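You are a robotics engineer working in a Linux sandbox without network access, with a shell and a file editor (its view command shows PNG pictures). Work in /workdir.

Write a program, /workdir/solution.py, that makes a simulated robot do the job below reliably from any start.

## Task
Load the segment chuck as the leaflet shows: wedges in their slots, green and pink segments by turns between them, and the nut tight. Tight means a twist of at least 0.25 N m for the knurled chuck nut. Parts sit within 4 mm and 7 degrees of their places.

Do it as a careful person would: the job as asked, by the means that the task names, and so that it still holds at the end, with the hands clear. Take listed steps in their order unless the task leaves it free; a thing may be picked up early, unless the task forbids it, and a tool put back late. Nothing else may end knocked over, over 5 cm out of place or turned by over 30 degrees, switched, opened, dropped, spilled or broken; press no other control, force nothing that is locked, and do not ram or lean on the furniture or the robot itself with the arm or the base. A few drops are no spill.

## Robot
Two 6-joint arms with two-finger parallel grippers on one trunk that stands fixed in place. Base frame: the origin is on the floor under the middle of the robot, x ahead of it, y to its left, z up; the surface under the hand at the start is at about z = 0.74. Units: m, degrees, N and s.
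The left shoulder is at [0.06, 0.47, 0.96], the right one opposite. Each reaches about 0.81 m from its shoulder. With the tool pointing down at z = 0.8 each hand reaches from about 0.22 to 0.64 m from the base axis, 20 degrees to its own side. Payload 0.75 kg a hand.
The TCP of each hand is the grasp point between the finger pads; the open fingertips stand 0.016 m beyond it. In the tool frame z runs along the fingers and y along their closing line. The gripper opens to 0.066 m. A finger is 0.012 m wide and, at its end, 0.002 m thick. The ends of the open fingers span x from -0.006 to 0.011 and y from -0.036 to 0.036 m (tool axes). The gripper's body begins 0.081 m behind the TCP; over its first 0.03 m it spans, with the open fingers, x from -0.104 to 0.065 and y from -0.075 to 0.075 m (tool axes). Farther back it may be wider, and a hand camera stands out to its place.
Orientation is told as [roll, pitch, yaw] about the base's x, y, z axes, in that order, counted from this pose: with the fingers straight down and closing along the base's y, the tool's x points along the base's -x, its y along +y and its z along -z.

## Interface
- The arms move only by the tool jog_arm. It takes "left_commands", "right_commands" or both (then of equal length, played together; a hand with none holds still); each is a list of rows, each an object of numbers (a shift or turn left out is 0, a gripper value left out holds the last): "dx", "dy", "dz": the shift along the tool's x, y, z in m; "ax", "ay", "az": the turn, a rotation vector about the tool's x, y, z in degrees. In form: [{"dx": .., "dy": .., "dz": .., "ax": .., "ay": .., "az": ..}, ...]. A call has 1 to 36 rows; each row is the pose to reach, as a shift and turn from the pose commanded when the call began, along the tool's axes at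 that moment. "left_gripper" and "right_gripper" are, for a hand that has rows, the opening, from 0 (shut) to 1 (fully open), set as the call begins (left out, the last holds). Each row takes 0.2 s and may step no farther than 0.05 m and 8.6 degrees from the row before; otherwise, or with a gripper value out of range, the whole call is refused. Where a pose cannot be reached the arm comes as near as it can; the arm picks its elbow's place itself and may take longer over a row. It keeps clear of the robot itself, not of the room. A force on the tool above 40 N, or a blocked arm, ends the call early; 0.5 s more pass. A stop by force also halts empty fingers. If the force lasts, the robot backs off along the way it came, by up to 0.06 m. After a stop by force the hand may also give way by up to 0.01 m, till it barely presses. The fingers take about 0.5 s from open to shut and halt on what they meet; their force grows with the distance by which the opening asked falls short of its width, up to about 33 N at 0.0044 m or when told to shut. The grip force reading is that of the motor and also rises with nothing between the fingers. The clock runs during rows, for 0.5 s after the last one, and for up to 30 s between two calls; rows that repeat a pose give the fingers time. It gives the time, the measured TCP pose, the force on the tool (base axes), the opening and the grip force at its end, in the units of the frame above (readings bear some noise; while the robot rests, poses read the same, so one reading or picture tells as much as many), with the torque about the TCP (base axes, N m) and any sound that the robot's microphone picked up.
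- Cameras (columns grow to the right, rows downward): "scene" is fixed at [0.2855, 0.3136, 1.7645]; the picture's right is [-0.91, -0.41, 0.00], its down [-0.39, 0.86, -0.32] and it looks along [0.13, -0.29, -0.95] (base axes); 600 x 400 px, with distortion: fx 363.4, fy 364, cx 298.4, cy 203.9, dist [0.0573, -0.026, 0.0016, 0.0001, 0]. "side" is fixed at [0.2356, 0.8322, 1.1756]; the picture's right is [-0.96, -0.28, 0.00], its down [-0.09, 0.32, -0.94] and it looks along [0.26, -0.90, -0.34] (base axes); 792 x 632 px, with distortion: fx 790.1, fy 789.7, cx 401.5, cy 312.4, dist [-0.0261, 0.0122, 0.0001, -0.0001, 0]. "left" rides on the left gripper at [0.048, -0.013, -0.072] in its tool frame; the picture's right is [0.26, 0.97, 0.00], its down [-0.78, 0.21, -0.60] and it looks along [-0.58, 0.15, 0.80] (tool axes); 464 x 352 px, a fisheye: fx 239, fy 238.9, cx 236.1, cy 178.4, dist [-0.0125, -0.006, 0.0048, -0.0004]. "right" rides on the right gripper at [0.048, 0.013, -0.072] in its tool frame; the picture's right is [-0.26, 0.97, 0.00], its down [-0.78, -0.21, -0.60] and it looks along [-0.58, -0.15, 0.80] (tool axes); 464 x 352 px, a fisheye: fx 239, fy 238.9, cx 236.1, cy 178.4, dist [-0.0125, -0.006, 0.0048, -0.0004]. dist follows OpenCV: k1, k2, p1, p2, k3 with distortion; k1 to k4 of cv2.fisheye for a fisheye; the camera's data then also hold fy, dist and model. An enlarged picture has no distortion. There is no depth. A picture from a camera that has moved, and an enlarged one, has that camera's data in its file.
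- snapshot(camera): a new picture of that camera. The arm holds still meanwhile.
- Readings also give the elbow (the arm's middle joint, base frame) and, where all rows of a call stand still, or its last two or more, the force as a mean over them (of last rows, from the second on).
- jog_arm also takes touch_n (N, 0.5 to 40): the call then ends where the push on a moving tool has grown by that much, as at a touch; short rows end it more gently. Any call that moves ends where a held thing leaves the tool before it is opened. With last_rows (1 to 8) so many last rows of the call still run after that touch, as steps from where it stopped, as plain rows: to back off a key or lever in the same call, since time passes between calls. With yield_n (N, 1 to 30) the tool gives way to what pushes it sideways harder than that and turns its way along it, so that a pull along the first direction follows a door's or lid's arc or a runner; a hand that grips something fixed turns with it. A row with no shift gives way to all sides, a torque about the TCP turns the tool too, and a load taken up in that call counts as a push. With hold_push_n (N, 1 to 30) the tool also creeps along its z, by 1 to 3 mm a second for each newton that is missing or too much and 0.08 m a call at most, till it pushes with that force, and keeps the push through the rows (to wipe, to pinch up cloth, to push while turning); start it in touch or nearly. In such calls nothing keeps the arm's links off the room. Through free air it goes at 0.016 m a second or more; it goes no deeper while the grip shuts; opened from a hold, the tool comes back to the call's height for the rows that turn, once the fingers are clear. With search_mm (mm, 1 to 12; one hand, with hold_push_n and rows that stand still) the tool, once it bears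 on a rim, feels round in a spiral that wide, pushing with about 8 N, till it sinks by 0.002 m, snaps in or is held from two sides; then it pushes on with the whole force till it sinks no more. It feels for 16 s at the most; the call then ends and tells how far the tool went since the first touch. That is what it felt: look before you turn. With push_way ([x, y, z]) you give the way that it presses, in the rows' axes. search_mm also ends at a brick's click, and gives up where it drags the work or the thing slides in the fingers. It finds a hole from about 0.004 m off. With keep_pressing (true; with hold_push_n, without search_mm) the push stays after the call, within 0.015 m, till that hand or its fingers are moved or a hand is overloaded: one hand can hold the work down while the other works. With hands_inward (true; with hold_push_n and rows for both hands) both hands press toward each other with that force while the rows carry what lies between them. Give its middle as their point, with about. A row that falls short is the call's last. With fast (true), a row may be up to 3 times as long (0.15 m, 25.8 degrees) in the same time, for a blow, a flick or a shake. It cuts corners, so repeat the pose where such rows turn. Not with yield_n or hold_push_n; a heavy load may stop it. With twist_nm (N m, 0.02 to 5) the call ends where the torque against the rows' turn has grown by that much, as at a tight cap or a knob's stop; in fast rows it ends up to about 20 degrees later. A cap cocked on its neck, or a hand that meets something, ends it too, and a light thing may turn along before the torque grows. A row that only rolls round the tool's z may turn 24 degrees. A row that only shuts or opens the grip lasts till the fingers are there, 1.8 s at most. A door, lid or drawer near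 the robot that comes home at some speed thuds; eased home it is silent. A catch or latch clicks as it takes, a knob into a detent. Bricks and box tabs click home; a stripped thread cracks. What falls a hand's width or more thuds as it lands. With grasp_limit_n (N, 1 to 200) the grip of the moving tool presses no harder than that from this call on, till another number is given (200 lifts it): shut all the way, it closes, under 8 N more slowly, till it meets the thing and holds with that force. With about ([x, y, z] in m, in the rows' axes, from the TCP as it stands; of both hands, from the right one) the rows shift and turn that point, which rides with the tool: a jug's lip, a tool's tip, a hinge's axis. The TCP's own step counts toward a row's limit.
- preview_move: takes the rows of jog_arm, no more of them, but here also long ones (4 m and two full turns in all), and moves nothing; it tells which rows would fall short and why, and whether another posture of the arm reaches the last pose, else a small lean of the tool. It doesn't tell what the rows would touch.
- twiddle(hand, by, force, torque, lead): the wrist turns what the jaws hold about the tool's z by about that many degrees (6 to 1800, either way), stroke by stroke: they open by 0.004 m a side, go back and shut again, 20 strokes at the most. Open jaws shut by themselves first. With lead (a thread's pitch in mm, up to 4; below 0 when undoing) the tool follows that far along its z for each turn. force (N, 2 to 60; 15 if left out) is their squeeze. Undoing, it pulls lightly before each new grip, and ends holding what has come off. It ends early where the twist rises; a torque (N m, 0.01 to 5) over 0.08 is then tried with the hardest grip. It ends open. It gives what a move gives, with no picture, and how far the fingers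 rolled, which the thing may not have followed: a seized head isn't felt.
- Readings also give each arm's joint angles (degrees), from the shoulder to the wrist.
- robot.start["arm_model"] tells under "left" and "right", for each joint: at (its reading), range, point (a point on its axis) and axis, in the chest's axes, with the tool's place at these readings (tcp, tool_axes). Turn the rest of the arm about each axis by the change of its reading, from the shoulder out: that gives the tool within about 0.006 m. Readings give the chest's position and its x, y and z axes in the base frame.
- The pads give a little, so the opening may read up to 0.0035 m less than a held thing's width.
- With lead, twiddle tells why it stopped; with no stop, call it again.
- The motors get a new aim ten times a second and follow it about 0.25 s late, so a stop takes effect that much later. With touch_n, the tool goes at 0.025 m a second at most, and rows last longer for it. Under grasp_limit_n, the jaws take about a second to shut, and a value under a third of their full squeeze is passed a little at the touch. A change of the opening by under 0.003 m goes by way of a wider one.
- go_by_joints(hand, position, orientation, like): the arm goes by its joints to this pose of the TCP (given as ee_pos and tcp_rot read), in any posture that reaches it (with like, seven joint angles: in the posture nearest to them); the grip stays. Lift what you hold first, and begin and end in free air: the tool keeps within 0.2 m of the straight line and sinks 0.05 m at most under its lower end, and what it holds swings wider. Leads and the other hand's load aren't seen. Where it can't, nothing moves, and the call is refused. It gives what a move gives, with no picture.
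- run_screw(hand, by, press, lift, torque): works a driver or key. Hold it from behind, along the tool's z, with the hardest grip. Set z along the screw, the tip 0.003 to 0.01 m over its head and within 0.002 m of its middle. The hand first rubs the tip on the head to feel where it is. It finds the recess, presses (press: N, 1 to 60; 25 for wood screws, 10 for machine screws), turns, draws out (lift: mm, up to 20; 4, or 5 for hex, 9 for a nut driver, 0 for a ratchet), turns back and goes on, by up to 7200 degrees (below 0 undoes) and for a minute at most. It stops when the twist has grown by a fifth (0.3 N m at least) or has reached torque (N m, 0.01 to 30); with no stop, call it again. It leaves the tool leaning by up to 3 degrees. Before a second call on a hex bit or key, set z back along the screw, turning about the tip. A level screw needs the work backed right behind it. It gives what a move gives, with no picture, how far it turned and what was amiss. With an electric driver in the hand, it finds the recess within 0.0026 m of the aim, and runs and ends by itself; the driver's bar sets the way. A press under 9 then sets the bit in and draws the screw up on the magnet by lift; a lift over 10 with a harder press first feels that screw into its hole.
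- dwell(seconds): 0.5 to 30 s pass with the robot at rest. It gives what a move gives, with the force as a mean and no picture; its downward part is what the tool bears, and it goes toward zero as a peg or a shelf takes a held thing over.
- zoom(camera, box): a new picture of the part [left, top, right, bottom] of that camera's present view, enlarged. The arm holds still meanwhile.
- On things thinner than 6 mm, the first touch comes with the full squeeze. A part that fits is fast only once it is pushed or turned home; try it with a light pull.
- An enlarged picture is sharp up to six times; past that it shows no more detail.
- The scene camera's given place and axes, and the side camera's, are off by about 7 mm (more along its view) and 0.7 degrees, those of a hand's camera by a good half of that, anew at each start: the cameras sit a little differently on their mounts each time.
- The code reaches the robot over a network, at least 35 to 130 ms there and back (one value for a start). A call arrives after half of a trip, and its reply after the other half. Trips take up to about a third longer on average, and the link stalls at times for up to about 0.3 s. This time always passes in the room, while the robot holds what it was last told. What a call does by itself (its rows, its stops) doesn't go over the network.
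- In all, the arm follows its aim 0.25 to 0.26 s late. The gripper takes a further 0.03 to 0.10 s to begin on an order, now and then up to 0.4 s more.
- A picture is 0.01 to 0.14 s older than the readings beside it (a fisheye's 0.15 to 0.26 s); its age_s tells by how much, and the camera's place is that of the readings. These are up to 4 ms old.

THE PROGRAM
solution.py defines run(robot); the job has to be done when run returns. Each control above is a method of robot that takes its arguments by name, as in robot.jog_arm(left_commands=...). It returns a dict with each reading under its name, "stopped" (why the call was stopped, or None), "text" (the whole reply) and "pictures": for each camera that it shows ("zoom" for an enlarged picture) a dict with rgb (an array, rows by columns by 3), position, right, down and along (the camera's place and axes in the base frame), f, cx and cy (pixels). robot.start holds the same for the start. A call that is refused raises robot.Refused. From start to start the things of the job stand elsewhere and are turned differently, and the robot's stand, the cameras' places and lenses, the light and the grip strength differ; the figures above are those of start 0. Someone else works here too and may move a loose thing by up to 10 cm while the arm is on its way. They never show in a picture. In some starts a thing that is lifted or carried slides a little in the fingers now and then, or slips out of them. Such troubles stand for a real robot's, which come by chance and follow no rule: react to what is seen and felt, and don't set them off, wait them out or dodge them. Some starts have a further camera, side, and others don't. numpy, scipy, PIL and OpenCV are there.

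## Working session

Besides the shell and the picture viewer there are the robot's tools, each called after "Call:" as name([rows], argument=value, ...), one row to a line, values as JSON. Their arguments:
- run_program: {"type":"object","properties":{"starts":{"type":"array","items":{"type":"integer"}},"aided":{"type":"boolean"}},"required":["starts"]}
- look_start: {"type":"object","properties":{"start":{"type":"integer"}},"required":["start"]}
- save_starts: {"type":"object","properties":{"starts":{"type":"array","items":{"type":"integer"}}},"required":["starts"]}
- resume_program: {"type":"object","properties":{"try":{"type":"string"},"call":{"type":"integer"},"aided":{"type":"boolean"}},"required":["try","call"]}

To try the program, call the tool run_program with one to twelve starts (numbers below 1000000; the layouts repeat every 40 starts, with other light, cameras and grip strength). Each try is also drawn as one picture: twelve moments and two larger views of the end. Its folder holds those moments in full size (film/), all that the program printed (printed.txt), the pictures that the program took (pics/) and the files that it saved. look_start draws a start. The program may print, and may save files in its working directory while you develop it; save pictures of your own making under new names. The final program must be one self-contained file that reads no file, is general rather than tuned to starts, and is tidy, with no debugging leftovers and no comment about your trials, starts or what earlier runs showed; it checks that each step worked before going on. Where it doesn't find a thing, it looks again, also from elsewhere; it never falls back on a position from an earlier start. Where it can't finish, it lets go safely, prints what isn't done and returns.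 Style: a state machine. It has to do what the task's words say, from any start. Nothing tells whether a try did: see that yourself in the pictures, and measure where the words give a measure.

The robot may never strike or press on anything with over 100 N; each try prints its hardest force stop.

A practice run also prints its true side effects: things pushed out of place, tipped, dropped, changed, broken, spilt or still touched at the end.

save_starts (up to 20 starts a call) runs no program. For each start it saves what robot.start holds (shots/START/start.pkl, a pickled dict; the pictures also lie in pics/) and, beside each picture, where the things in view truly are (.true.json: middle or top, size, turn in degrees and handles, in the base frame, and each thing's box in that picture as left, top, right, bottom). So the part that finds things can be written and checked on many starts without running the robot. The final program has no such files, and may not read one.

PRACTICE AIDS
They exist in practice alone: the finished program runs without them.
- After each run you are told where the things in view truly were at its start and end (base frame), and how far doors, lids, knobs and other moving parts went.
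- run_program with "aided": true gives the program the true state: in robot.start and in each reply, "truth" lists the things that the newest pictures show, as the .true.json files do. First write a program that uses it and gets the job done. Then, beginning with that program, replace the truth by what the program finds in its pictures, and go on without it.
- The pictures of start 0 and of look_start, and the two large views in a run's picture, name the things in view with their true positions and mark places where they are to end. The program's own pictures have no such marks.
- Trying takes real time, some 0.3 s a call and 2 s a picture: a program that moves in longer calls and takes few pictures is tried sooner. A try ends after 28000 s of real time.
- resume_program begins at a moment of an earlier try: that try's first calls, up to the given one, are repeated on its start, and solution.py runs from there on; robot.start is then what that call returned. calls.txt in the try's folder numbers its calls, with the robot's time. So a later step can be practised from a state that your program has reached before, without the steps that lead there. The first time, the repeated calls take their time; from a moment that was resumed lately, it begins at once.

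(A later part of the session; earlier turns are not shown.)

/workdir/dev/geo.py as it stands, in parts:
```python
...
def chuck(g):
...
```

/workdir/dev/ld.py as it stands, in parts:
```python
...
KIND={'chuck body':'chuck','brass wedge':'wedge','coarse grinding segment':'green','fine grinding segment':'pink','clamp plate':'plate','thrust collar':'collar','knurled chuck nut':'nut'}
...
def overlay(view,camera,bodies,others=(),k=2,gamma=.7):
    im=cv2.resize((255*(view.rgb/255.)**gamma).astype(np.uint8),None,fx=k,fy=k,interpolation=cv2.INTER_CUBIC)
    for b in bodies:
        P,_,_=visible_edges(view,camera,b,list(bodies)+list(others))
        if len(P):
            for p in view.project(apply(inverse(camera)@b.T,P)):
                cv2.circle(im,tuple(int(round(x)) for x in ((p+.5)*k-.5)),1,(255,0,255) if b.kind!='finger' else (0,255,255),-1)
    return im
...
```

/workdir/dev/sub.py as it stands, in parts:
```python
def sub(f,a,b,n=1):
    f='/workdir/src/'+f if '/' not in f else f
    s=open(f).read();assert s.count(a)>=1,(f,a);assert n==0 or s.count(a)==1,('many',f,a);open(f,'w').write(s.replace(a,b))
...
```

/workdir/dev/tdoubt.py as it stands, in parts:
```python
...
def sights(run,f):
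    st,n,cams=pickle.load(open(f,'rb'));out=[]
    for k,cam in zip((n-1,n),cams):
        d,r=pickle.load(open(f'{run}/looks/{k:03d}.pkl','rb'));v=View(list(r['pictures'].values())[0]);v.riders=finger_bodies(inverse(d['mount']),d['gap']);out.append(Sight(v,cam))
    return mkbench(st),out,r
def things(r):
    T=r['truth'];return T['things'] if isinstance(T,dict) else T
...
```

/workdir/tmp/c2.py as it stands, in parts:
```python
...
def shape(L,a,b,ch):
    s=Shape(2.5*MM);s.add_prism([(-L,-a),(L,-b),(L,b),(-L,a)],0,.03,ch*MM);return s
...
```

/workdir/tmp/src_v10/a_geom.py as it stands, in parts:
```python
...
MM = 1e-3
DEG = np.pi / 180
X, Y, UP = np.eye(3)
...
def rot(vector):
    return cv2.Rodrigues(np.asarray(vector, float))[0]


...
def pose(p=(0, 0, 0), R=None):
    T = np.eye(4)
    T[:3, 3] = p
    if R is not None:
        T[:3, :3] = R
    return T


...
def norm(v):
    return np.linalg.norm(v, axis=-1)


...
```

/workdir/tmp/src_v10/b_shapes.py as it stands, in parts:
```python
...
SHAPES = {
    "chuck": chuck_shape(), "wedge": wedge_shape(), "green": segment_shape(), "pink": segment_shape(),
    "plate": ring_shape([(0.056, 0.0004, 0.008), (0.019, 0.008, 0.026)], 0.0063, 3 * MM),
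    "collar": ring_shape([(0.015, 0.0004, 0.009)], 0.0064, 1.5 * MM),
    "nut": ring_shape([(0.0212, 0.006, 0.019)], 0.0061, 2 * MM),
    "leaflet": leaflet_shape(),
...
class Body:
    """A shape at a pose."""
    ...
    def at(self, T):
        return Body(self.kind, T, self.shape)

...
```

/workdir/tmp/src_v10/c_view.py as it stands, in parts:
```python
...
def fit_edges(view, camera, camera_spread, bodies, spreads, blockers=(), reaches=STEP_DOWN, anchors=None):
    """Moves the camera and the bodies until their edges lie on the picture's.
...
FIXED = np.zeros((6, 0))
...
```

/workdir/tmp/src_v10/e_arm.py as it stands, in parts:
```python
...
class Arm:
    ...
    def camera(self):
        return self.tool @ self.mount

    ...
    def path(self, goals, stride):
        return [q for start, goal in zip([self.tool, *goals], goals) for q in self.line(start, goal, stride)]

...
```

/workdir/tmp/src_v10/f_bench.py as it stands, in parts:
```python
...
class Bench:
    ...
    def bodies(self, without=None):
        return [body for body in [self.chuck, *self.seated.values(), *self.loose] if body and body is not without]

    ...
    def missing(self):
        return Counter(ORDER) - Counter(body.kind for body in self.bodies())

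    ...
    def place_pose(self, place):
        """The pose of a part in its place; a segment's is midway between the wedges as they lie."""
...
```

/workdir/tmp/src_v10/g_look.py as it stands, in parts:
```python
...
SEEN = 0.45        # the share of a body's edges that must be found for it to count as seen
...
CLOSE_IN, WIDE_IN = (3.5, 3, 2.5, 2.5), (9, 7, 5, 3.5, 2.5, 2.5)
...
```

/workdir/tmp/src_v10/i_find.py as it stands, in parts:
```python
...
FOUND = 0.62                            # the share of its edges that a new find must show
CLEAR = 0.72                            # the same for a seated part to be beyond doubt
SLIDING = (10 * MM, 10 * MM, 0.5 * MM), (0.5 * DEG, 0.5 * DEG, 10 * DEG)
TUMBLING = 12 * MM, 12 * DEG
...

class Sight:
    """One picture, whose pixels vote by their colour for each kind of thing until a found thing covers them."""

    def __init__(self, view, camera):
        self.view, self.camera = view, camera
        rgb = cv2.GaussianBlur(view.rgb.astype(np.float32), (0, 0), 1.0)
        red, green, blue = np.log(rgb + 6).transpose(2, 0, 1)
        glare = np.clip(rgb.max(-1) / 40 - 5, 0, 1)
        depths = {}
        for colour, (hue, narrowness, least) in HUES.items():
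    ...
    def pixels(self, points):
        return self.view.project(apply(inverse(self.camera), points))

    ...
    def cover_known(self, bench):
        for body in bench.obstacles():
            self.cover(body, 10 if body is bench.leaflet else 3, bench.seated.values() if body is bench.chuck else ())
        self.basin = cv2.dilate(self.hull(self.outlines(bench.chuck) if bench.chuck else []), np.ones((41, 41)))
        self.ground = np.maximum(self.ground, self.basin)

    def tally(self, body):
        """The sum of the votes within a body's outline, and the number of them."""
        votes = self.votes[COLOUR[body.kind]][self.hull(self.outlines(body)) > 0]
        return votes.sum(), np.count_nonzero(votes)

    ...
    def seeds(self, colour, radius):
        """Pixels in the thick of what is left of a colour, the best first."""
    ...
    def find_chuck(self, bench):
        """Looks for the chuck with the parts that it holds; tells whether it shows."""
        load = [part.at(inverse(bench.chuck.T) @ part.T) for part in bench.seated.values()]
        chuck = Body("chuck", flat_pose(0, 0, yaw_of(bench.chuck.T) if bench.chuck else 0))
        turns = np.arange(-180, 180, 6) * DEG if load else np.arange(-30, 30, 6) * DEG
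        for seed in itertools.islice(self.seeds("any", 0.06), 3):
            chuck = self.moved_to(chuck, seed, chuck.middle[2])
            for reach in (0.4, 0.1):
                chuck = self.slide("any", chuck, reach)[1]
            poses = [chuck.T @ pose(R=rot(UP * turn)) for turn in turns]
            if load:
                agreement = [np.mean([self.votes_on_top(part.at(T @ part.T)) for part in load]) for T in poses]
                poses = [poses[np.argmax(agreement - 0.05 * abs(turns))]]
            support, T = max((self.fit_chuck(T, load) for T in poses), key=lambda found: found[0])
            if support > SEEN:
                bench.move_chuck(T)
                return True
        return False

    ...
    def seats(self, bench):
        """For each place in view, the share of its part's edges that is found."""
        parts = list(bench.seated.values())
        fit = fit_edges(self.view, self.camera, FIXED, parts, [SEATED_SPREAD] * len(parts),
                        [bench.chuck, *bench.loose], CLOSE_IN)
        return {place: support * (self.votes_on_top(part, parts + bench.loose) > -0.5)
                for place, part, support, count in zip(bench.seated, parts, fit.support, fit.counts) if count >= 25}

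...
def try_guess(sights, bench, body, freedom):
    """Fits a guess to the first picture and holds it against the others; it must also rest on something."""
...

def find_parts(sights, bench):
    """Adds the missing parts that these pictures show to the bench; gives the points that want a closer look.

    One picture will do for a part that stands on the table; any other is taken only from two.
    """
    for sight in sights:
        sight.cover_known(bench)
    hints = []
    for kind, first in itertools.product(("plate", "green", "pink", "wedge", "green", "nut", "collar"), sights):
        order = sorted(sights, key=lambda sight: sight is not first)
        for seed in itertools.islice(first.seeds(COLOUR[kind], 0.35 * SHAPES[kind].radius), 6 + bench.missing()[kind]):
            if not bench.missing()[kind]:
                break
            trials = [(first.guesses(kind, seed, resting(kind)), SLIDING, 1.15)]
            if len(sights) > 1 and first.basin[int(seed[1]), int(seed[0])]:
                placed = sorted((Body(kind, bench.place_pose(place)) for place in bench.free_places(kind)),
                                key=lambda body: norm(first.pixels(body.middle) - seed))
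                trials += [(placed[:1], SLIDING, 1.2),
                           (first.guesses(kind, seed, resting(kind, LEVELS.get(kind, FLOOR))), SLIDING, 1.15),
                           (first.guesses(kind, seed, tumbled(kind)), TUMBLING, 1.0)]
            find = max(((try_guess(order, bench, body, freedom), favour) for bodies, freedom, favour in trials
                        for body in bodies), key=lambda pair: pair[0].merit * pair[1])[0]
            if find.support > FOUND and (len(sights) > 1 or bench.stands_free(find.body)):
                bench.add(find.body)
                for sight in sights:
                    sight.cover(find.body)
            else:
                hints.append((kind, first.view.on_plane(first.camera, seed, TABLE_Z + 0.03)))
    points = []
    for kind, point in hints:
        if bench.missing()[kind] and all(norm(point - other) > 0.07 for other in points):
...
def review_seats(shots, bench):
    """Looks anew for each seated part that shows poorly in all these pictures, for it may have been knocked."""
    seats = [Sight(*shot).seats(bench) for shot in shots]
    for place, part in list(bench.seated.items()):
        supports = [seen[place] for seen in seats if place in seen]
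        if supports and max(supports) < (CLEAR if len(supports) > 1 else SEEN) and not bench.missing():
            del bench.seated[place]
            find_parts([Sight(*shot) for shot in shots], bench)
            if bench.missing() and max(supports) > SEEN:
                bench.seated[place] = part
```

```bash
cd /workdir && cat src/h_plan.py | sed -n 1,381p
```

```text
# ---------------------------------------------------------------- planning

PAD = np.array([0.003, 0.0, 0.013])     # the point of the tool that goes to a grip's contact point
SEGMENT_GRIPS = [(X, 0.026, [(0, 0, 66, 0), (0, 0, 56, 0.6), (0, 9, 66, 1), (0, -9, 66, 1), (0, 0, 42, 2)]),
                 (Y, 0.064, [(6, 0, 66, 9), (2, 0, 45, 9), (6, 0, 22, 16)])]
AROUND = [heading(np.array(angle * DEG)) for angle in range(0, 180, 15)]

# For each kind: closing axis, width along it, and contact points (mm) with what each costs.
GRIPS = {
    "wedge": [(Y, 0.022, [(3, 0, 18.5, 0), (3, 0, 22, 0.4), (-6, 0, 21, 1.5), (12, 0, 21, 1.5), (3, 0, 12, 0.3)]),
              (X, 0.051, [(0, 0, 14, 2), (0, 0, 20, 2.2), (0, 3.5, 15, 4), (0, -3.5, 15, 4)]),
              (UP, 0.030, [(5, 0, 15, 0), (16, 0, 15, 1.5), (-10, 0, 15, 1.5)])],
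    "green": SEGMENT_GRIPS,
    "pink": SEGMENT_GRIPS,
    "plate": [(axis, 0.038, [(0, 0, 14, 0), (0, 0, 17, 0.3)]) for axis in AROUND],
    "collar": [(axis, 0.030, [(0, 0, 4.8, 0), (0, 0, 6.3, 0.5), (0, 0, 7.5, 1)]) for axis in AROUND],
    "nut": [(axis, 0.0424, [(0, 0, 9, 0)]) for axis in AROUND],
    "chuck": [(axis, 0.008, [(*axis[:2] * radius, 26, 0) for radius in (96, -96)]) for axis in AROUND],
}
SKEWS = [(yaw, tilt) for yaw in (-24, -12, 0, 12, 24) for tilt in (-20, -10, 0, 10, 20) if yaw or tilt]
MOST_LEAN = 56 * DEG
RELAY_COST, LYING_COST, WRONG_END_COST = 9.0, 100.0, 145.0
PUSH = 0.05                             # how far the fingers go to push a part into the open
UPRIGHT_REACH = 0.545                   # within this of its shoulder a hand can stand upright over the nut
MOST_LEVER = 0.44                       # a pull that passes farther from the shoulder bends the arm too much
NEAREST = 0.345                         # a hand that pulls the chuck nearer would meet the robot's stand

Grasps = namedtuple("Grasps", "tools widths costs contacts")
Pick = namedtuple("Pick", "cost arm part tool width place")


@lru_cache(None)
def all_grasps(kind):
    """Tool poses in the part's frame."""
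    found = []
    pad = PAD * (0, 0, 1) if kind == "nut" else PAD
    for axis, width, contacts in GRIPS[kind]:
        for (*contact, cost), angle, flip in itertools.product(contacts, np.arange(0, 360, 8) * DEG, (1, -1)):
            z = rot(axis * angle) @ (X if axis is UP else -UP)
            R = np.c_[np.cross(axis * flip, z), axis * flip, z]
            found.append((pose(np.array(contact) * MM - R @ pad, R), width, cost, np.array(contact) * MM))
    return Grasps(*map(np.array, zip(*found)))


def subset(grasps, keep):
    return Grasps(*(column[keep] for column in grasps))


def grasps_from_above(kind, T):
    """The grasps of a part at this pose that come from above and close about level."""
    grasps = all_grasps(kind)
    heights = T[2, :3] @ grasps.tools[:, :3, :3]
    return subset(grasps, (heights[:, 2] < -np.cos(MOST_LEAN)) & (abs(heights[:, 1]) < 0.6))


def skewed(grasps, T):
    """Grasps a little askew to the part's faces; they reach farther but only serve to fetch it nearer."""
    grasps = subset(grasps, (grasps.costs < 0.5) & (grasps.widths < 0.031))
    found = []
    for (tool, width, cost, contact), (yaw, tilt) in itertools.product(zip(*grasps), SKEWS):
        R = rot(T[2, :3] * yaw * DEG) @ rot(np.cross(T[2, :3], tool[:3, 1]) * tilt * DEG)
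        found.append((pose(contact - R @ contact, R) @ tool, width + 0.012, 4 + (abs(yaw) + abs(tilt)) / 4, contact))
    return [Grasps(*map(np.array, zip(*found)))] if found else []


def squared(kind, hold):
    """A hold after the fingers have turned the part's faces square to them."""
    if kind in ROUND:
        return hold
    closing = hold[:3, 1]
    axis = max((X, -X, Y, -Y, UP, -UP), key=lambda axis: axis @ closing)
    R = Rotation.align_vectors([axis], [closing])[0].as_matrix()
    return pose(apply(hold, PAD) - R @ hold[:3, :3] @ PAD, R @ hold[:3, :3])


def effort(arm, tools):
    """The cost of these tool poses for the arm, obstacles aside."""
    lean = np.arccos(np.clip(-tools[..., 2, 2], -1, 1))
    return arm.strain(tools) + np.where(lean < MOST_LEAN + 8 * DEG, (lean / (28 * DEG)) ** 2, np.inf)


def opening(width):
    return np.minimum(width + 0.018, OPEN)


def with_crowding(costs, tools, gaps, obstacles, own=None):
    """The costs, raised where the hand would come close to something."""
    costs = costs.astype(float)
    gaps = np.broadcast_to(gaps, costs.shape)
    for gap in np.unique(gaps):
        test = np.isfinite(costs) & (gaps == gap)
        if test.any():
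            points = hand_points(gap)
            free, height = clearance(tools[test], points, obstacles, 0.02)
            fits = (free > 1.5 * MM) & (height > 1.2 * MM)
            if own is not None:
                fits &= clearance(tools[test], points, [own], 0.002)[0] > 0.5 * MM
            costs[test] += np.where(fits, 3 * np.exp(-abs(free) / (4 * MM)), np.inf)
    return costs


def taking_costs(bench, arm, part, grasps):
    tools = part.T @ grasps.tools
    return with_crowding(grasps.costs + effort(arm, tools) + bench.shyness(tools), tools, opening(grasps.widths),
                         bench.obstacles(part), part)


def place_poses(bench, place):
    """The poses that a part may have at the place."""
    T = bench.place_pose(place)
    turns = np.arange(0, 360, 15) * DEG if place[0] in ROUND else [0]
    return np.array([T @ pose(R=rot(UP * turn)) for turn in turns])


def seating_costs(bench, arm, place, holds, widths):
    """For each hold (tool pose in the part's frame), the least cost of seating, and the part's pose for it."""
    poses = place_poses(bench, place)
    tools = poses[:, None] @ holds
    rise = PLACES[place].hover - PLACES[place].pose[2, 3]
    costs = effort(arm, tools) + arm.strain(shifted(tools, UP * rise))
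    if place[0] == "nut":
        costs += np.where(tools[..., 2, 2] < -np.cos(4 * DEG), 1 + arm.solve(tools)[0][..., 5] / np.pi, np.inf) * 3
    best = costs.argmin(0), np.arange(len(holds))
    obstacles = [body for body in bench.obstacles() if place[0] not in ROUND or body.kind in ("green", "pink")]
    return with_crowding(costs[best], tools[best], widths + 0.008, obstacles), poses[best[0]]


class Staging:
    """Poses for a part on free stretches of the table, and what it costs to bring it on from each.

    As a last resort it is laid down where there is room to stand it up.
    """

    def __init__(self, bench, arms, part):
        self.bench, self.part = bench, part
        spots = grid((0.21, 0.42, 0), 0.03) + (0.45, 0, TABLE_Z)
        room = bench.room(spots + UP * 0.01, part) - norm(part.shape.corners[:, :2]).max()
        spots, room = spots[room > 0.022], room[room > 0.022]
        far = np.array([norm((spots - arm.chain.shoulder)[:, :2]) for arm in arms])
        awkward = (np.maximum(abs(far - 0.4) - 0.06, 0) / 0.05) ** 2
        roomy = np.argsort(awkward - 60 * np.minimum(room, 0.12))[:, :4].ravel()
        yaws = [0] if part.kind in ROUND else np.arange(0, 360, 20) * DEG
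        sides = [pose(UP * height - R @ part.shape.middle, R) for R, height in resting(part.kind) if R[2, 2] < 0.9]
        stands = np.array([flat_pose(x, y, yaw) for x, y, _ in spots for yaw in yaws])
        lies = np.reshape([shifted(T, spots[i]) for i in roomy for T in sides], (-1, 4, 4))
        self.poses = np.r_[stands, lies]
        self.cramp = np.r_[np.repeat(3 * np.exp(-room / 0.025), len(yaws)),
                           np.repeat(10 * np.exp(-room[roomy] / 0.05), len(sides))]
        detours = awkward.min(0) if bench.lane else 40 + 100 * norm(spots - bench.chuck.T[:3, 3])
        self.dead_ends = np.r_[np.repeat(detours, len(yaws)), np.full(len(lies), 2 * LYING_COST)]
        grasps = self.grasps = grasps_from_above(part.kind, pose())
        alone = part.at(flat_pose(0, 0))
        taking = with_crowding(grasps.costs, alone.T @ grasps.tools, opening(grasps.widths), [], alone)
        self.onward = np.full((len(arms), len(self.poses), len(taking)), np.inf)
        for arm, onward in zip(arms, self.onward):
            if not bench.lane:
                costs = taking + np.min([seating_costs(bench, arm, place, grasps.tools, grasps.widths)[0]
                                         for place in bench.free_places(part.kind)], 0)
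                best = np.argsort(costs)[:80]
                onward[:len(stands), best] = effort(arm, stands[:, None] @ grasps.tools[best]) + costs[best]
            tools = lies[:, None] @ grasps.tools
            usable = (tools[..., 2, 2] < -np.cos(MOST_LEAN - 4 * DEG)) & (abs(tools[..., 2, 1]) < 0.3)
            onward[len(stands):] = np.where(usable, LYING_COST + 2 * effort(arm, tools) + taking, np.inf)
        self.values = np.minimum(self.dead_ends, self.onward.min((0, 2)))
        self.unchecked = set(range(len(self.poses)))

    def value(self, i):
        """The cost of going on from one pose, now with a view to what stands round it."""
        if i in self.unchecked:
            self.unchecked.remove(i)
            self.values[i] = self.dead_ends[i]
            for costs in self.onward[:, i]:
                best = np.argsort(costs)[:16]
                tools, gaps = self.poses[i] @ self.grasps.tools[best], opening(self.grasps.widths[best])
                crowded = with_crowding(costs[best], tools, gaps, self.bench.obstacles(self.part))
                self.values[i] = min(self.values[i], crowded.min())
        return self.values[i]

    def best(self, arm, hold, width, limit=np.inf):
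        """The least cost, under a limit, of setting the part down in this hold and going on, and the pose for it."""
        tools = self.poses @ hold
        distances = norm((self.poses - self.part.T)[:, :2, 3])
        costs = self.cramp + effort(arm, tools) + self.bench.shyness(tools) + 3 * distances
        found = np.inf, None
        for i in np.argsort(costs + self.values)[:200]:
            if costs[i] + self.values[i] < min(limit, found[0]):
                cost = with_crowding(costs[[i]], tools[[i]], width + 0.012, self.bench.obstacles(self.part))[0]
                if np.isfinite(cost) and cost + self.value(i) < found[0]:
                    found = cost + self.value(i), self.poses[i]
        return found


def cheapest(picks):
    return min((pick for pick in picks if pick and np.isfinite(pick.cost)), key=lambda pick: pick.cost, default=None)


def direct_picks(bench, arms, parts, places):
    """The cheapest pick for each pair of a part and a place."""
    picks = {}
    upright = grasps_from_above(parts[0].kind, pose())
    for arm in arms:
        seating = [seating_costs(bench, arm, place, upright.tools, upright.widths)[0] for place in places]
        useful = np.isfinite(seating).any(0)
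        if not useful.any():
            continue
        grasps = subset(upright, useful)
        for i, part in enumerate(parts):
            level = abs(grasps.tools[:, :3, 1] @ part.T[2, :3]) < 0.3
            taking = np.where(level, taking_costs(bench, arm, part, grasps), np.inf)
            for j, place in enumerate(places):
                costs = taking + seating[j][useful]
                best = costs.argmin()
                if costs[best] < (picks[i, j].cost if (i, j) in picks else np.inf):
                    picks[i, j] = Pick(costs[best], arm, part, grasps.tools[best], grasps.widths[best], place)
    return picks


def relay_pick(bench, arms, part):
    """The cheapest pick that brings the part to a better spot on the table."""
    staging = Staging(bench, arms, part)
    square = grasps_from_above(part.kind, part.T)
    best = Pick(np.inf, *[None] * 5)
    for grasps in [square] + skewed(square, part.T):
        sideways = grasps.tools[:, 2, 2] > -np.cos(MOST_LEAN + 8 * DEG)
        for arm in arms if best.cost > 30 else []:
            taking = taking_costs(bench, arm, part, grasps) + RELAY_COST
            for i in np.argsort(taking + LYING_COST * sideways)[:24]:
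                if taking[i] + LYING_COST * sideways[i] < best.cost:
                    hold, width = grasps.tools[i], grasps.widths[i]
                    onward = staging.best(arm, squared(part.kind, hold), width, best.cost - taking[i])[0]
                    best = cheapest([best, Pick(taking[i] + onward, arm, part, hold, width, None)]) or best
    return cheapest([best])


def stray_pick(bench, arms, part):
    """The same for a part that has fallen. One that is alike at both ends had best stand on its old foot again:
    that is the end which needs the lesser turn from its last known pose, and lies nearer to where it stood.
    """
    poses, before = [part.T], bench.handled
    if part.kind not in ("plate", "nut"):
        poses.append(part.T @ pose(UP * HEIGHT[part.kind], rot(X * np.pi)))
    likeness = np.zeros(len(poses))
    if before and before.kind == part.kind and part.kind not in ROUND:
        fall = (part.middle - before.middle) * (1, 1, 0)
        fall /= max(norm(fall), 0.06)
        likeness = np.array([(before.T * T)[:3, :3].sum() / 2 + T[:3, 2] @ fall for T in poses])
    found = []
    for T, doubt in zip(poses, np.minimum(likeness.max() - likeness, 1)):
        part.T = T
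        pick = relay_pick(bench, arms, part)
        found.append((pick.cost + WRONG_END_COST * doubt if pick else np.inf, pick, T))
    _, pick, part.T = min(found, key=lambda option: option[0])
    return pick


def clearing_pick(bench, arms, kind):
    """A pick that makes room round a part that cannot be got at."""
    for part in (part for part in bench.loose if part.kind == kind):
        bench.lane = [Body("chuck", flat_pose(*part.middle[:2]))]
        near = [other for other in bench.loose if other is not part and norm(other.middle - part.middle) < 0.13]
        pick = cheapest(relay_pick(bench, arms, other) for other in near)
        if pick:
            return pick
    return None


def push_pick(bench, arms, part):
    """The pose beside a part on the table, which no grasp fits, from which the fingers push it into the open."""
    outline = apply(part.T, part.shape.edges[:, :3])
    if outline[:, 2].min() > TABLE_Z + 0.008:
        return None
    axes = np.array([rot(UP * yaw * DEG) @ rot(Y * lean * DEG) * (-1, 1, -1)
                     for yaw in range(0, 360, 30) for lean in (0, -25, 25, -50, 50)])
    hands = (hand_points(opening(0)) - PAD) @ axes.transpose(0, 2, 1)
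    heights = TABLE_Z + 0.006 - hands[..., 2].min(1)
    low = hands[..., 2] + heights[:, None] < outline[:, 2].max()
    picks = []
    for way in heading(np.arange(0, 360, 15) * DEG):
        rooms = [bench.room(outline + way * PUSH * share, part).min() for share in np.linspace(0, 1, 5)]
        if min(rooms) < min(rooms[0] - 2 * MM, 5 * MM):
            continue
        back = ((part.middle - outline) @ way).max() + np.where(low, hands @ way, 0).max(1) + 0.005
        pads = part.middle * (1, 1, 0) - np.outer(back, way) + np.outer(heights, UP)
        tools = np.array([pose(pad - R @ PAD, R) for pad, R in zip(pads, axes)])
        for arm in arms:
            far = norm((part.middle + way * PUSH - arm.chain.shoulder)[:2])
            costs = 12 * np.exp(-rooms[-1] / 0.03) + 40 * abs(far - 0.4) + effort(arm, tools) + bench.shyness(tools)
            for later in (tools, shifted(tools, way * PUSH / 2), shifted(tools, way * PUSH)):
                costs = with_crowding(costs + arm.strain(later), later, opening(0), bench.obstacles(part))
            picks.append(Pick(costs.min(), arm, part, inverse(part.T) @ tools[costs.argmin()], 0.0, None))
    return cheapest(picks)


def plan_pick(bench, arms, kind):
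    """The next pick: parts are matched to places so that few need to be set down on the way."""
    parts = [part for part in bench.loose if part.kind == kind and bench.stands_free(part)]
    if not parts:
        return None
    places = bench.free_places(kind)
    picks = direct_picks(bench, arms, parts, places)
    costs = np.full((len(parts), len(places)), 2 * RELAY_COST)
    for pair, pick in picks.items():
        costs[pair] = min(pick.cost, costs[pair])
    choices = [slice(0, 6, 2), slice(1, 6, 2)] if kind == "green" and len(places) == 6 else [slice(None)]
    matches = [list(zip(rows, np.arange(len(places))[choice][columns]))
               for choice in choices for rows, columns in [linear_sum_assignment(costs[:, choice])]]
    pair = min(min(matches, key=lambda match: sum(costs[p] for p in match)), key=lambda p: costs[p])
    options = [picks.get(pair)]
    if costs[pair] >= 1.5 * RELAY_COST:
        options += list(picks.values()) + [relay_pick(bench, arms, part) for part in parts]
    return cheapest(options)


def drag_pick(bench, arms, spot, in_way):
    """The grasp of the rim, on its leading side, that serves both where the chuck stands and where it is to go."""
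    chuck = bench.chuck
    way = spot - chuck.T[:3, 3]
    grasps = grasps_from_above("chuck", chuck.T)
    ahead = unit(grasps.contacts * (1, 1, 0)) @ (unit(way) @ chuck.T[:3, :3])
    grasps, ahead = subset(grasps, ahead > 0.9), ahead[ahead > 0.9]
    tools = chuck.T @ grasps.tools
    obstacles = [body for body in bench.obstacles(chuck) if body not in in_way]
    picks = []
    for arm in arms:
        lever = abs(np.cross(chuck.T[:3, 3] - arm.chain.shoulder, unit(way))[2])
        costs = 40 * (1 - ahead) + bench.shyness(tools) + ((lever / 0.25) ** 2 if lever < MOST_LEVER else np.inf)
        costs = with_crowding(costs + effort(arm, tools), tools, opening(0.008), obstacles, chuck)
        for later in (shifted(tools, way / 2), shifted(tools, way)):
            costs = with_crowding(costs + arm.strain(later), later, opening(0.008), obstacles)
        picks.append(Pick(costs.min(), arm, chuck, grasps.tools[costs.argmin()], 0.008, None))
    return cheapest(picks)


def plan_drag(bench, arms):
    """Where to slide the empty chuck so that both arms reach into it, the pick for it, and the parts in the way."""
    here = bench.chuck.T[:3, 3]
    spots = here + grid((0.32, 0.24, 0), 0.01)
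    spots = spots[spots[:, 0] > min(max(bench.edge + CHUCK_RADIUS - 0.022, NEAREST), here[0] - MM)]
    far = np.array([norm((spots - arm.chain.shoulder)[:, :2]) for arm in arms])
    costs = (np.maximum(far - 0.53, 0) ** 2).sum(0) / 0.05 ** 2 + 3 * norm(spots - here)
    costs += (np.maximum(bench.edge + CHUCK_RADIUS - spots[:, 0], 0) / 0.018) ** 2
    for nut in (part for part in bench.loose if part.kind == "nut"):
        nearer = np.argmin([norm(nut.middle - arm.chain.shoulder) for arm in arms])
        costs += (np.maximum(far[nearer] - UPRIGHT_REACH, 0) / 0.015) ** 2
    lanes = here + (spots - here) * np.linspace(0.08, 1, 12)[:, None, None]
    gaps = np.array([norm(lanes[..., None, :2] - apply(part.T, part.shape.corners)[::2, :2]).min(-1)
                     for part in bench.loose]) - CHUCK_RADIUS
    blocked = gaps.min(1) < 0.014
    costs += np.where(blocked, 2.5, 3 * np.exp(-abs(gaps[:, -1]) / 0.012)).sum(0)
    costs += np.where(bench.leaflet.distance(spots + UP * 0.005) > CHUCK_RADIUS + 0.02, 0, np.inf)
    ways, lengths = unit(spots - here), norm(spots - here)
    while np.isfinite(costs.min()) and lengths[costs.argmin()] > 0.025:
        best = costs.argmin()
        in_way = [part for part, stands in zip(bench.loose, blocked[:, best]) if stands]
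        pick = drag_pick(bench, arms, spots[best], in_way)
        if pick:
            return spots[best], pick, in_way
        costs[(ways @ ways[best] > np.cos(3 * DEG)) & (lengths > lengths[best] - 0.02)] = np.inf
    return None, None, []


def route(arm, bench, goal):
    """Poses that lead up and across to over the goal. An empty hand passes over all things, a part goes low."""
    start = arm.tool
    points = hand_points(arm.gap)
    if arm.load:
        points = np.r_[points, apply(arm.load.T, arm.load.shape.edges[::3, :3])]
    lowest = TABLE_Z + (0.02 if arm.load else 0.118)
    floors = [T[2, 3] + max(0, lowest - apply(T, points)[:, 2].min()) for T in (start, goal)]
    found = []
    for rise in np.arange(0, 0.2, 0.015):
        ends = [shifted(T, UP * (max(floor, min(floors) + rise) - T[2, 3])) for T, floor in zip((start, goal), floors)]
        across = np.array([arm.true_pose(q) for q in arm.line(*ends, 0.02)])
        free, low = clearance(across, points, bench.obstacles(), 0.02)
        found.append((min(free.min(), low.min()), ends))
        if found[-1][0] > 0.014:
            break
    above, over = max(found, key=lambda option: option[0])[1]
    return [above, over] if above[2, 3] > start[2, 3] + MM else [over]
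```

```bash
cd /workdir && awk '/c9[0-9][0-9] |c1[01][0-9][0-9] /{p=1} p' runs/035_start336/out.txt | grep -v "^    mv\|^  look\|truth in\|seated\|== search" | cut -c1-190 | head -60
```

```text
  home False [-0.  -0.5  9.  -0.3 -0.1 -0. ]
  home False [ 0.1 -0.4  8.4 -0.3 -0.1 -0.2]
  home False [ 0.3 -0.6  9.6 -0.2 -0.1  0. ]
== set_down t=1422.7 c940 
== survey t=1436.7 c949 
  found 3 [] missing {} hints [] unsure True lost False chuck [0.358, -0.006] edge 0.252 0.3s
  found 0 [] missing {} hints [] unsure True lost False chuck [0.358, -0.006] edge 0.252 0.1s
  truth [('wedge', [0.379, -0.081, 0.777], 14)]
  found 0 [] missing {'wedge': 1} hints [[0.39, -0.05], [0.58, 0.6], [0.37, 0.61], [0.46, 0.6], [0.67, 0.59]] unsure False lost False chuck [0.358, -0.006] edge 0.252 4.3s
  truth [('wedge', [0.379, -0.081, 0.777], 14)]
== plan t=1455.5 c963 
== take t=1455.5 c963 ('left', 'plate', array([0.39, 0.27]), ('plate', 0), 'lean', 7, 'w', np.float64(0.038), 'cost', np.float64(2.8))
== seat t=1484.2 c975 
  home False [-0.4 -1.7  9.3 -0.6  0.3  0.2]
  home False [-0.1 -0.5  9.2 -0.5  0.1 -0. ]
  home False [-0.1  0.2  9.1 -0.3  0.1 -0.1]
  home False [-0.1  0.1  9.3  0.4  0.1  0.2]
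  home False [-0.4 -0.3  8.6  0.3 -0.6  0.3]
== set_down t=1566.8 c1031 
== survey t=1582.6 c1040 
  found 3 [] missing {} hints [] unsure True lost False chuck [0.358, -0.006] edge 0.252 0.2s
  found 0 [] missing {} hints [] unsure True lost False chuck [0.358, -0.006] edge 0.252 0.1s
  truth [('wedge', [0.379, -0.081, 0.777], 14)]
  found 1 [('wedge', [0.378, -0.059, 0.783], 59, True)] missing {} hints [] unsure False lost False chuck [0.358, -0.006] edge 0.252 1.7s
  truth [('wedge', [0.379, -0.081, 0.777], 14)]
== plan t=1602.2 c1055 
== take t=1602.2 c1055 ('right', 'wedge', array([ 0.36, -0.06]), None, 'lean', 18, 'w', np.float64(0.034), 'cost', np.float64(79.1))
Trouble: the wedge does not show as it should.
== recover t=1616.4 c1057 
== survey t=1621.9 c1061 
  found 3 [] missing {'wedge': 1} hints [[0.39, -0.05]] unsure True lost False chuck [0.358, -0.006] edge 0.252 0.5s
  found 0 [] missing {'wedge': 1} hints [[0.39, -0.05], [0.56, 0.59], [0.34, 0.6], [0.69, 0.59], [0.44, 0.6]] unsure True lost False chuck [0.358, -0.006] edge 0.252 3.8s
  truth [('wedge', [0.379, -0.081, 0.777], 14)]
  found 0 [] missing {'wedge': 1} hints [[0.39, -0.06], [0.54, 0.61], [0.64, 0.6], [0.74, 0.6]] unsure True lost False chuck [0.358, -0.006] edge 0.252 7.5s
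  truth [('wedge', [0.379, -0.081, 0.777], 14)]
  found 1 [('wedge', [0.869, 0.738, 0.755], 0, True)] missing {} hints [] unsure True lost False chuck [0.358, -0.006] edge 0.252 4.0s
  truth [('wedge', [0.379, -0.081, 0.777], 14)]
== plan t=1669.8 c1084 
Trouble: no wedge is found within reach.
== recover t=1669.8 c1084 
== survey t=1680.8 c1088 
  found 3 [] missing {'wedge': 1} hints [[0.29, 0.01]] unsure True lost False chuck [0.358, -0.006] edge 0.252 0.4s
  found 0 [] missing {'wedge': 1} hints [[0.29, -0.01]] unsure True lost False chuck [0.358, -0.006] edge 0.252 1.8s
  truth [('wedge', [0.379, -0.081, 0.777], 14)]
  found 1 [('wedge', [0.293, -0.004, 0.789], 82, True)] missing {} hints [] unsure True lost False chuck [0.358, -0.006] edge 0.252 2.0s
  truth [('wedge', [0.379, -0.081, 0.777], 14)]
  found 0 [] missing {} hints [] unsure True lost False chuck [0.358, -0.006] edge 0.252 0.1s
  truth [('wedge', [0.379, -0.081, 0.777], 14)]
  found 0 [] missing {'wedge': 1} hints [[0.39, -0.05], [0.55, 0.6], [0.34, 0.6], [0.43, 0.6], [0.65, 0.58]] unsure False lost False chuck [0.358, -0.006] edge 0.252 4.3s
  truth [('wedge', [0.379, -0.081, 0.777], 14)]
== plan t=1724.9 c1112 
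== take t=1724.9 c1112 ('left', 'wedge', array([ 0.29, -0.02]), None, 'lean', 26, 'w', np.float64(0.034), 'cost', np.float64(83.6))
Trouble: the wedge does not show as it should.
== recover t=1748.3 c1115 
== survey t=1753.8 c1119 
  found 3 [] missing {'wedge': 1} hints [[0.29, 0.01]] unsure True lost False chuck [0.358, -0.006] edge 0.252 0.4s
  found 0 [] missing {'wedge': 1} hints [[0.29, -0.01]] unsure True lost False chuck [0.358, -0.006] edge 0.252 1.8s
  truth [('wedge', [0.379, -0.081, 0.777], 14)]
  found 1 [('wedge', [0.294, -0.002, 0.782], 90, True)] missing {} hints [] unsure True lost False chuck [0.358, -0.006] edge 0.252 1.9s
  truth [('wedge', [0.379, -0.081, 0.777], 14)]
```

```bash
cd /workdir && cp -r src tmp/src_v10b && cat > tmp/e1.py <<'EOF'
import sys;sys.path.insert(0,'dev')
from sub import *
sub('i_find.py','''class Sight:
    """One picture''','''def caught(body):
    """The two ways that a part may lean in its place, with one end on a ledge."""
    middle = body.shape.middle
    return [body.at(body.T @ pose(middle + UP * 0.006, rot(Y * tilt)) @ pose(-middle)) for tilt in (-0.25, 0.25)]


class Sight:
    """One picture''')
sub('i_find.py','agreement - 0.05 * abs(turns)','agreement - 0.1 * abs(turns)')
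sub('i_find.py','def find_parts(sights, bench):','def find_parts(sights, bench, least=FOUND):')
sub('i_find.py','''                trials += [(placed[:1], SLIDING, 1.2),
''','''                trials += [(placed[:1], SLIDING, 1.2), (sum(map(caught, placed[:1]), []), TUMBLING, 1.1),
''')
sub('i_find.py','if find.support > FOUND and','if find.support > least and')
sub('i_find.py','''    """Looks anew for each seated part that shows poorly in all these pictures, for it may have been knocked."""''','''    """Seeks a pose that fits better for each seated part that shows poorly, for it may lean or have been knocked."""''')
sub('i_find.py','''        if supports and max(supports) < (CLEAR if len(supports) > 1 else SEEN) and not bench.missing():
            del bench.seated[place]
            find_parts([Sight(*shot) for shot in shots], bench)
''','''        if supports and np.mean(supports) < CLEAR and not bench.missing():
            del bench.seated[place]
            find_parts([Sight(*shot) for shot in shots], bench, max(FOUND, np.mean(supports) + 0.08))
''')
EOF
python3 tmp/e1.py; cat dev/ld.py | head -20; cat > dev/t14.py <<'EOF'
from tdoubt import *
import time
for f in sorted(sum((glob.glob(f'/workdir/runs/{p}*/find_*.pkl') for p in sys.argv[1:]),[])):
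    run=os.path.dirname(f);b,S,r=sights(run,f);parts=dict(b.seated)
    if not parts or b.missing() or ('plate',0) in parts or norm((S[0].camera[:3,3]-b.chuck.middle)[:2])>.25: continue
    old=b.bodies();t0=time.time();seats=[s.seats(b) for s in S]
    low=[(k,[round(s[k],2) for s in seats if k in s]) for k in parts if any(s.get(k,1)<.72 for s in seats)]
    review_seats([(s.view,s.camera) for s in S],b)
    print(f[14:-4],len(parts),low,'->',[(x.kind,(x.middle*1e3).round(),round(np.arccos(min(x.T[2,2],1))/DEG),x in b.loose) for x in b.bodies() if x not in old],dict(b.missing()),[(KIND[t['name']],t['centre'],t['tilt']) for t in things(r) if t['tilt']>3],f'{time.time()-t0:.1f}s')
EOF
cd dev && python3 t14.py 035 033 031 026 | cut -c1-250
```

```text
import glob,sys,pickle,json,os
sys.path.insert(0,'/workdir/dev')
from mont import mont
for _f in sorted(glob.glob('/workdir/src/[a-y]_*.py')): exec(compile(open(_f).read(),_f,'exec'))
np.set_printoptions(linewidth=200,suppress=True,precision=2)
KIND={'chuck body':'chuck','brass wedge':'wedge','coarse grinding segment':'green','fine grinding segment':'pink','clamp plate':'plate','thrust collar':'collar','knurled chuck nut':'nut'}
def truth(s): return [Body(KIND[t['name']],flat_pose(*t['centre'][:2],t['yaw']*DEG)) for t in json.load(open(f'/workdir/shots/{s%40}/pics/000_scene.true.json'))['things']]
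def overlay(view,camera,bodies,others=(),k=2,gamma=.7):
    im=cv2.resize((255*(view.rgb/255.)**gamma).astype(np.uint8),None,fx=k,fy=k,interpolation=cv2.INTER_CUBIC)
    for b in bodies:
        P,_,_=visible_edges(view,camera,b,list(bodies)+list(others))
        if len(P):
            for p in view.project(apply(inverse(camera)@b.T,P)):
                cv2.circle(im,tuple(int(round(x)) for x in ((p+.5)*k-.5)),1,(255,0,255) if b.kind!='finger' else (0,255,255),-1)
    return im
def rpy2R(r): return Rotation.from_euler('xyz',r,degrees=True).as_matrix()@np.diag([-1.,1,-1])
def toolof(r,a): return pose(r[a+'_ee_pos'],rpy2R(r[a+'_tcp_rot']))

def wrap(angle, period=2*np.pi): return (angle+period/2)%period-period/2
026_start244/find_252 3 [] -> [] {} [] 0.2s
026_start267/find_291 5 [] -> [] {} [] 0.2s
026_start271/find_319 8 [(('pocket', 1), [np.float64(0.77), np.float64(0.72)])] -> [] {} [] 0.3s
026_start271/find_401 8 [] -> [] {} [] 0.3s
026_start273/find_275 5 [] -> [] {} [] 0.2s
026_start273/find_461 11 [] -> [] {} [] 0.4s
026_start275/find_210 5 [] -> [] {} [] 0.2s
026_start277/find_370 8 [] -> [] {} [('wedge', [0.437, 0.008, 0.771], 180)] 0.3s
026_start277/find_472 11 [] -> [] {} [('wedge', [0.437, 0.008, 0.771], 180)] 0.4s
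031_start313/find_425 9 [] -> [] {} [('pink', [0.395, 0.064, 0.798], 79)] 0.3s
031_start314/find_317 6 [] -> [] {} [] 0.3s
031_start316/find_255 5 [] -> [] {} [] 0.3s
031_start317/find_222 4 [] -> [] {} [] 0.2s
031_start317/find_435 11 [] -> [] {} [] 0.4s
031_start317/find_474 12 [] -> [] {} [] 0.5s
031_start322/find_421 12 [(('slot', 5), [np.float64(0.9), np.float64(0.7)])] -> [] {} [] 0.5s
031_start323/find_253 4 [] -> [] {} [] 0.2s
033_start326/find_180 3 [] -> [] {} [] 0.2s
033_start326/find_463 12 [] -> [] {} [] 0.4s
033_start328/find_429 11 [] -> [] {} [('green', [0.427, -0.057, 0.798], 180)] 0.4s
033_start330/find_543 12 [] -> [] {} [('green', [0.428, 0.029, 0.798], 180)] 0.5s
033_start331/find_375 8 [] -> [] {} [] 0.3s
033_start332/find_114 2 [] -> [] {} [] 0.1s
033_start335/find_268 5 [] -> [] {} [] 0.2s
033_start335/find_534 12 [] -> [] {} [('green', [0.424, -0.026, 0.798], 180)] 0.5s
035_start336/find_463 12 [(('slot', 5), [np.float64(0.4), np.float64(0.8)])] -> [] {} [('wedge', [0.379, -0.081, 0.777], 14)] 5.0s
035_start336/find_546 12 [(('slot', 5), [np.float64(0.4), np.float64(0.81)])] -> [] {} [('wedge', [0.379, -0.081, 0.777], 14)] 4.9s
035_start336/find_636 12 [(('slot', 5), [np.float64(0.4), np.float64(0.84)])] -> [] {} [('wedge', [0.379, -0.081, 0.777], 14)] 4.7s
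035_start336/find_717 12 [(('slot', 5), [np.float64(0.36), np.float64(0.82)])] -> [] {} [('wedge', [0.379, -0.081, 0.777], 14)] 4.7s
035_start336/find_798 12 [(('slot', 5), [np.float64(0.4), np.float64(0.8)])] -> [] {} [('wedge', [0.379, -0.081, 0.777], 14)] 4.8s
035_start336/find_881 12 [(('slot', 5), [np.float64(0.4), np.float64(0.8)])] -> [] {} [('wedge', [0.379, -0.081, 0.777], 14)] 4.7s
035_start337/find_204 5 [] -> [] {} [] 0.3s
035_start338/find_314 5 [] -> [] {} [] 0.2s
035_start340/find_176 2 [] -> [] {} [] 0.1s
035_start340/find_473 12 [] -> [] {} [] 0.5s
035_start344/find_125 2 [] -> [] {} [] 0.1s
035_start344/find_474 12 [] -> [] {} [] 0.4s
035_start346/find_356 8 [] -> [] {} [] 0.3s
```

```bash
cd /workdir/dev && cat > t15.py <<'EOF'
from tdoubt import *
run='/workdir/runs/035_start336';b,S,r=sights(run,f'{run}/find_{sys.argv[1]}.pkl')
w=b.seated.pop(('slot',5))
for s in S: s.cover_known(b)
print([list(itertools.islice(s.seeds('brass',0.35*SHAPES['wedge'].radius),3)) for s in S],[s.pixels(w.middle) for s in S])
H=[Body('wedge',b.place_pose(('slot',5)))];H+=caught(H[0])
out=[]
for h in H:
  for order in (S,S[::-1]):
    for fr in (TUMBLING,(2*MM,3*DEG)):
        x=try_guess(order,b,h,fr);print(f'{x.merit:.0f} {x.support:.2f}',(x.body.middle*1e3).round(1),round(np.arccos(x.body.T[2,2])/DEG),[ (round(f.support[0],2),f.counts[0],s.tally(x.body)) for s in order for f in [fit_edges(s.view,s.camera,FIXED,[x.body],[FIXED],b.bodies(),CLOSE_IN)]])
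ims=[]
for h in (w,H[1],H[2]):
    row=[]
    for s in S:
        im=overlay(s.view,s.camera,[h],b.bodies(),k=4);c=((s.pixels(w.middle)+.5)*4).astype(int);im=np.pad(im,((200,200),(200,200),(0,0)));row.append(im[c[1]:c[1]+400,c[0]:c[0]+400])
    ims.append(np.vstack(row))
cv2.imwrite('/workdir/tmp/m.png',np.hstack(ims)[...,::-1])
EOF
python3 t15.py 463 | sed 's/np.float[0-9]*//g'
```

```text
[[array([215., 182.])], [array([203., 128.]), array([231., 336.]), array([303., 327.])]] [array([206.98, 177.67]), array([217.84, 133.93])]
0 0.00 [385.1 -64.1 779.9] 13 [((0.82), (66.0), ((625.4347), np.int64(1458))), ((0.83), (29.0), ((189.79218), np.int64(1632)))]
0 0.00 [388.  -63.2 774.3] 10 [((0.87), (57.0), ((608.9297), np.int64(1366))), ((0.77), (37.0), ((181.58353), np.int64(1587)))]
0 0.00 [387.9 -63.  772.6] 13 [((0.81), (27.0), ((163.23451), np.int64(1659))), ((0.75), (53.0), ((572.08875), np.int64(1421)))]
0 0.00 [386.8 -63.5 771.7] 3 [((0.83), (29.0), ((131.45673), np.int64(1674))), ((0.33), (51.0), ((458.50134), np.int64(1404)))]
0 0.00 [386.5 -62.1 775.7] 1 [((0.63), (55.0), ((599.4304), np.int64(1430))), ((0.63), (39.0), ((137.10977), np.int64(1647)))]
0 0.00 [385.1 -61.2 777.2] 8 [((0.57), (45.0), ((571.7613), np.int64(1398))), ((0.56), (42.0), ((128.86414), np.int64(1715)))]
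0 0.00 [388.7 -60.2 766.6] 29 [((0.48), (26.0), ((72.25607), np.int64(1325))), ((0.44), (46.0), ((469.37982), np.int64(970)))]
0 0.00 [382.8 -62.  776.6] 13 [((0.66), (35.0), ((108.49707), np.int64(1748))), ((0.35), (44.0), ((460.7431), np.int64(1408)))]
0 0.00 [385.7 -63.5 778.3] 13 [((0.92), (65.0), ((625.6537), np.int64(1423))), ((0.85), (30.0), ((202.5922), np.int64(1580)))]
0 0.00 [385.5 -63.3 777.7] 13 [((0.92), (63.0), ((608.1191), np.int64(1467))), ((0.86), (29.0), ((197.39221), np.int64(1606)))]
0 0.00 [384.7 -63.3 778.4] 16 [((0.77), (26.0), ((171.95314), np.int64(1614))), ((0.91), (65.0), ((611.119), np.int64(1468)))]
0 0.00 [385.8 -63.4 777.1] 15 [((0.94), (29.0), ((173.83453), np.int64(1656))), ((0.88), (64.0), ((611.0706), np.int64(1440)))]
```

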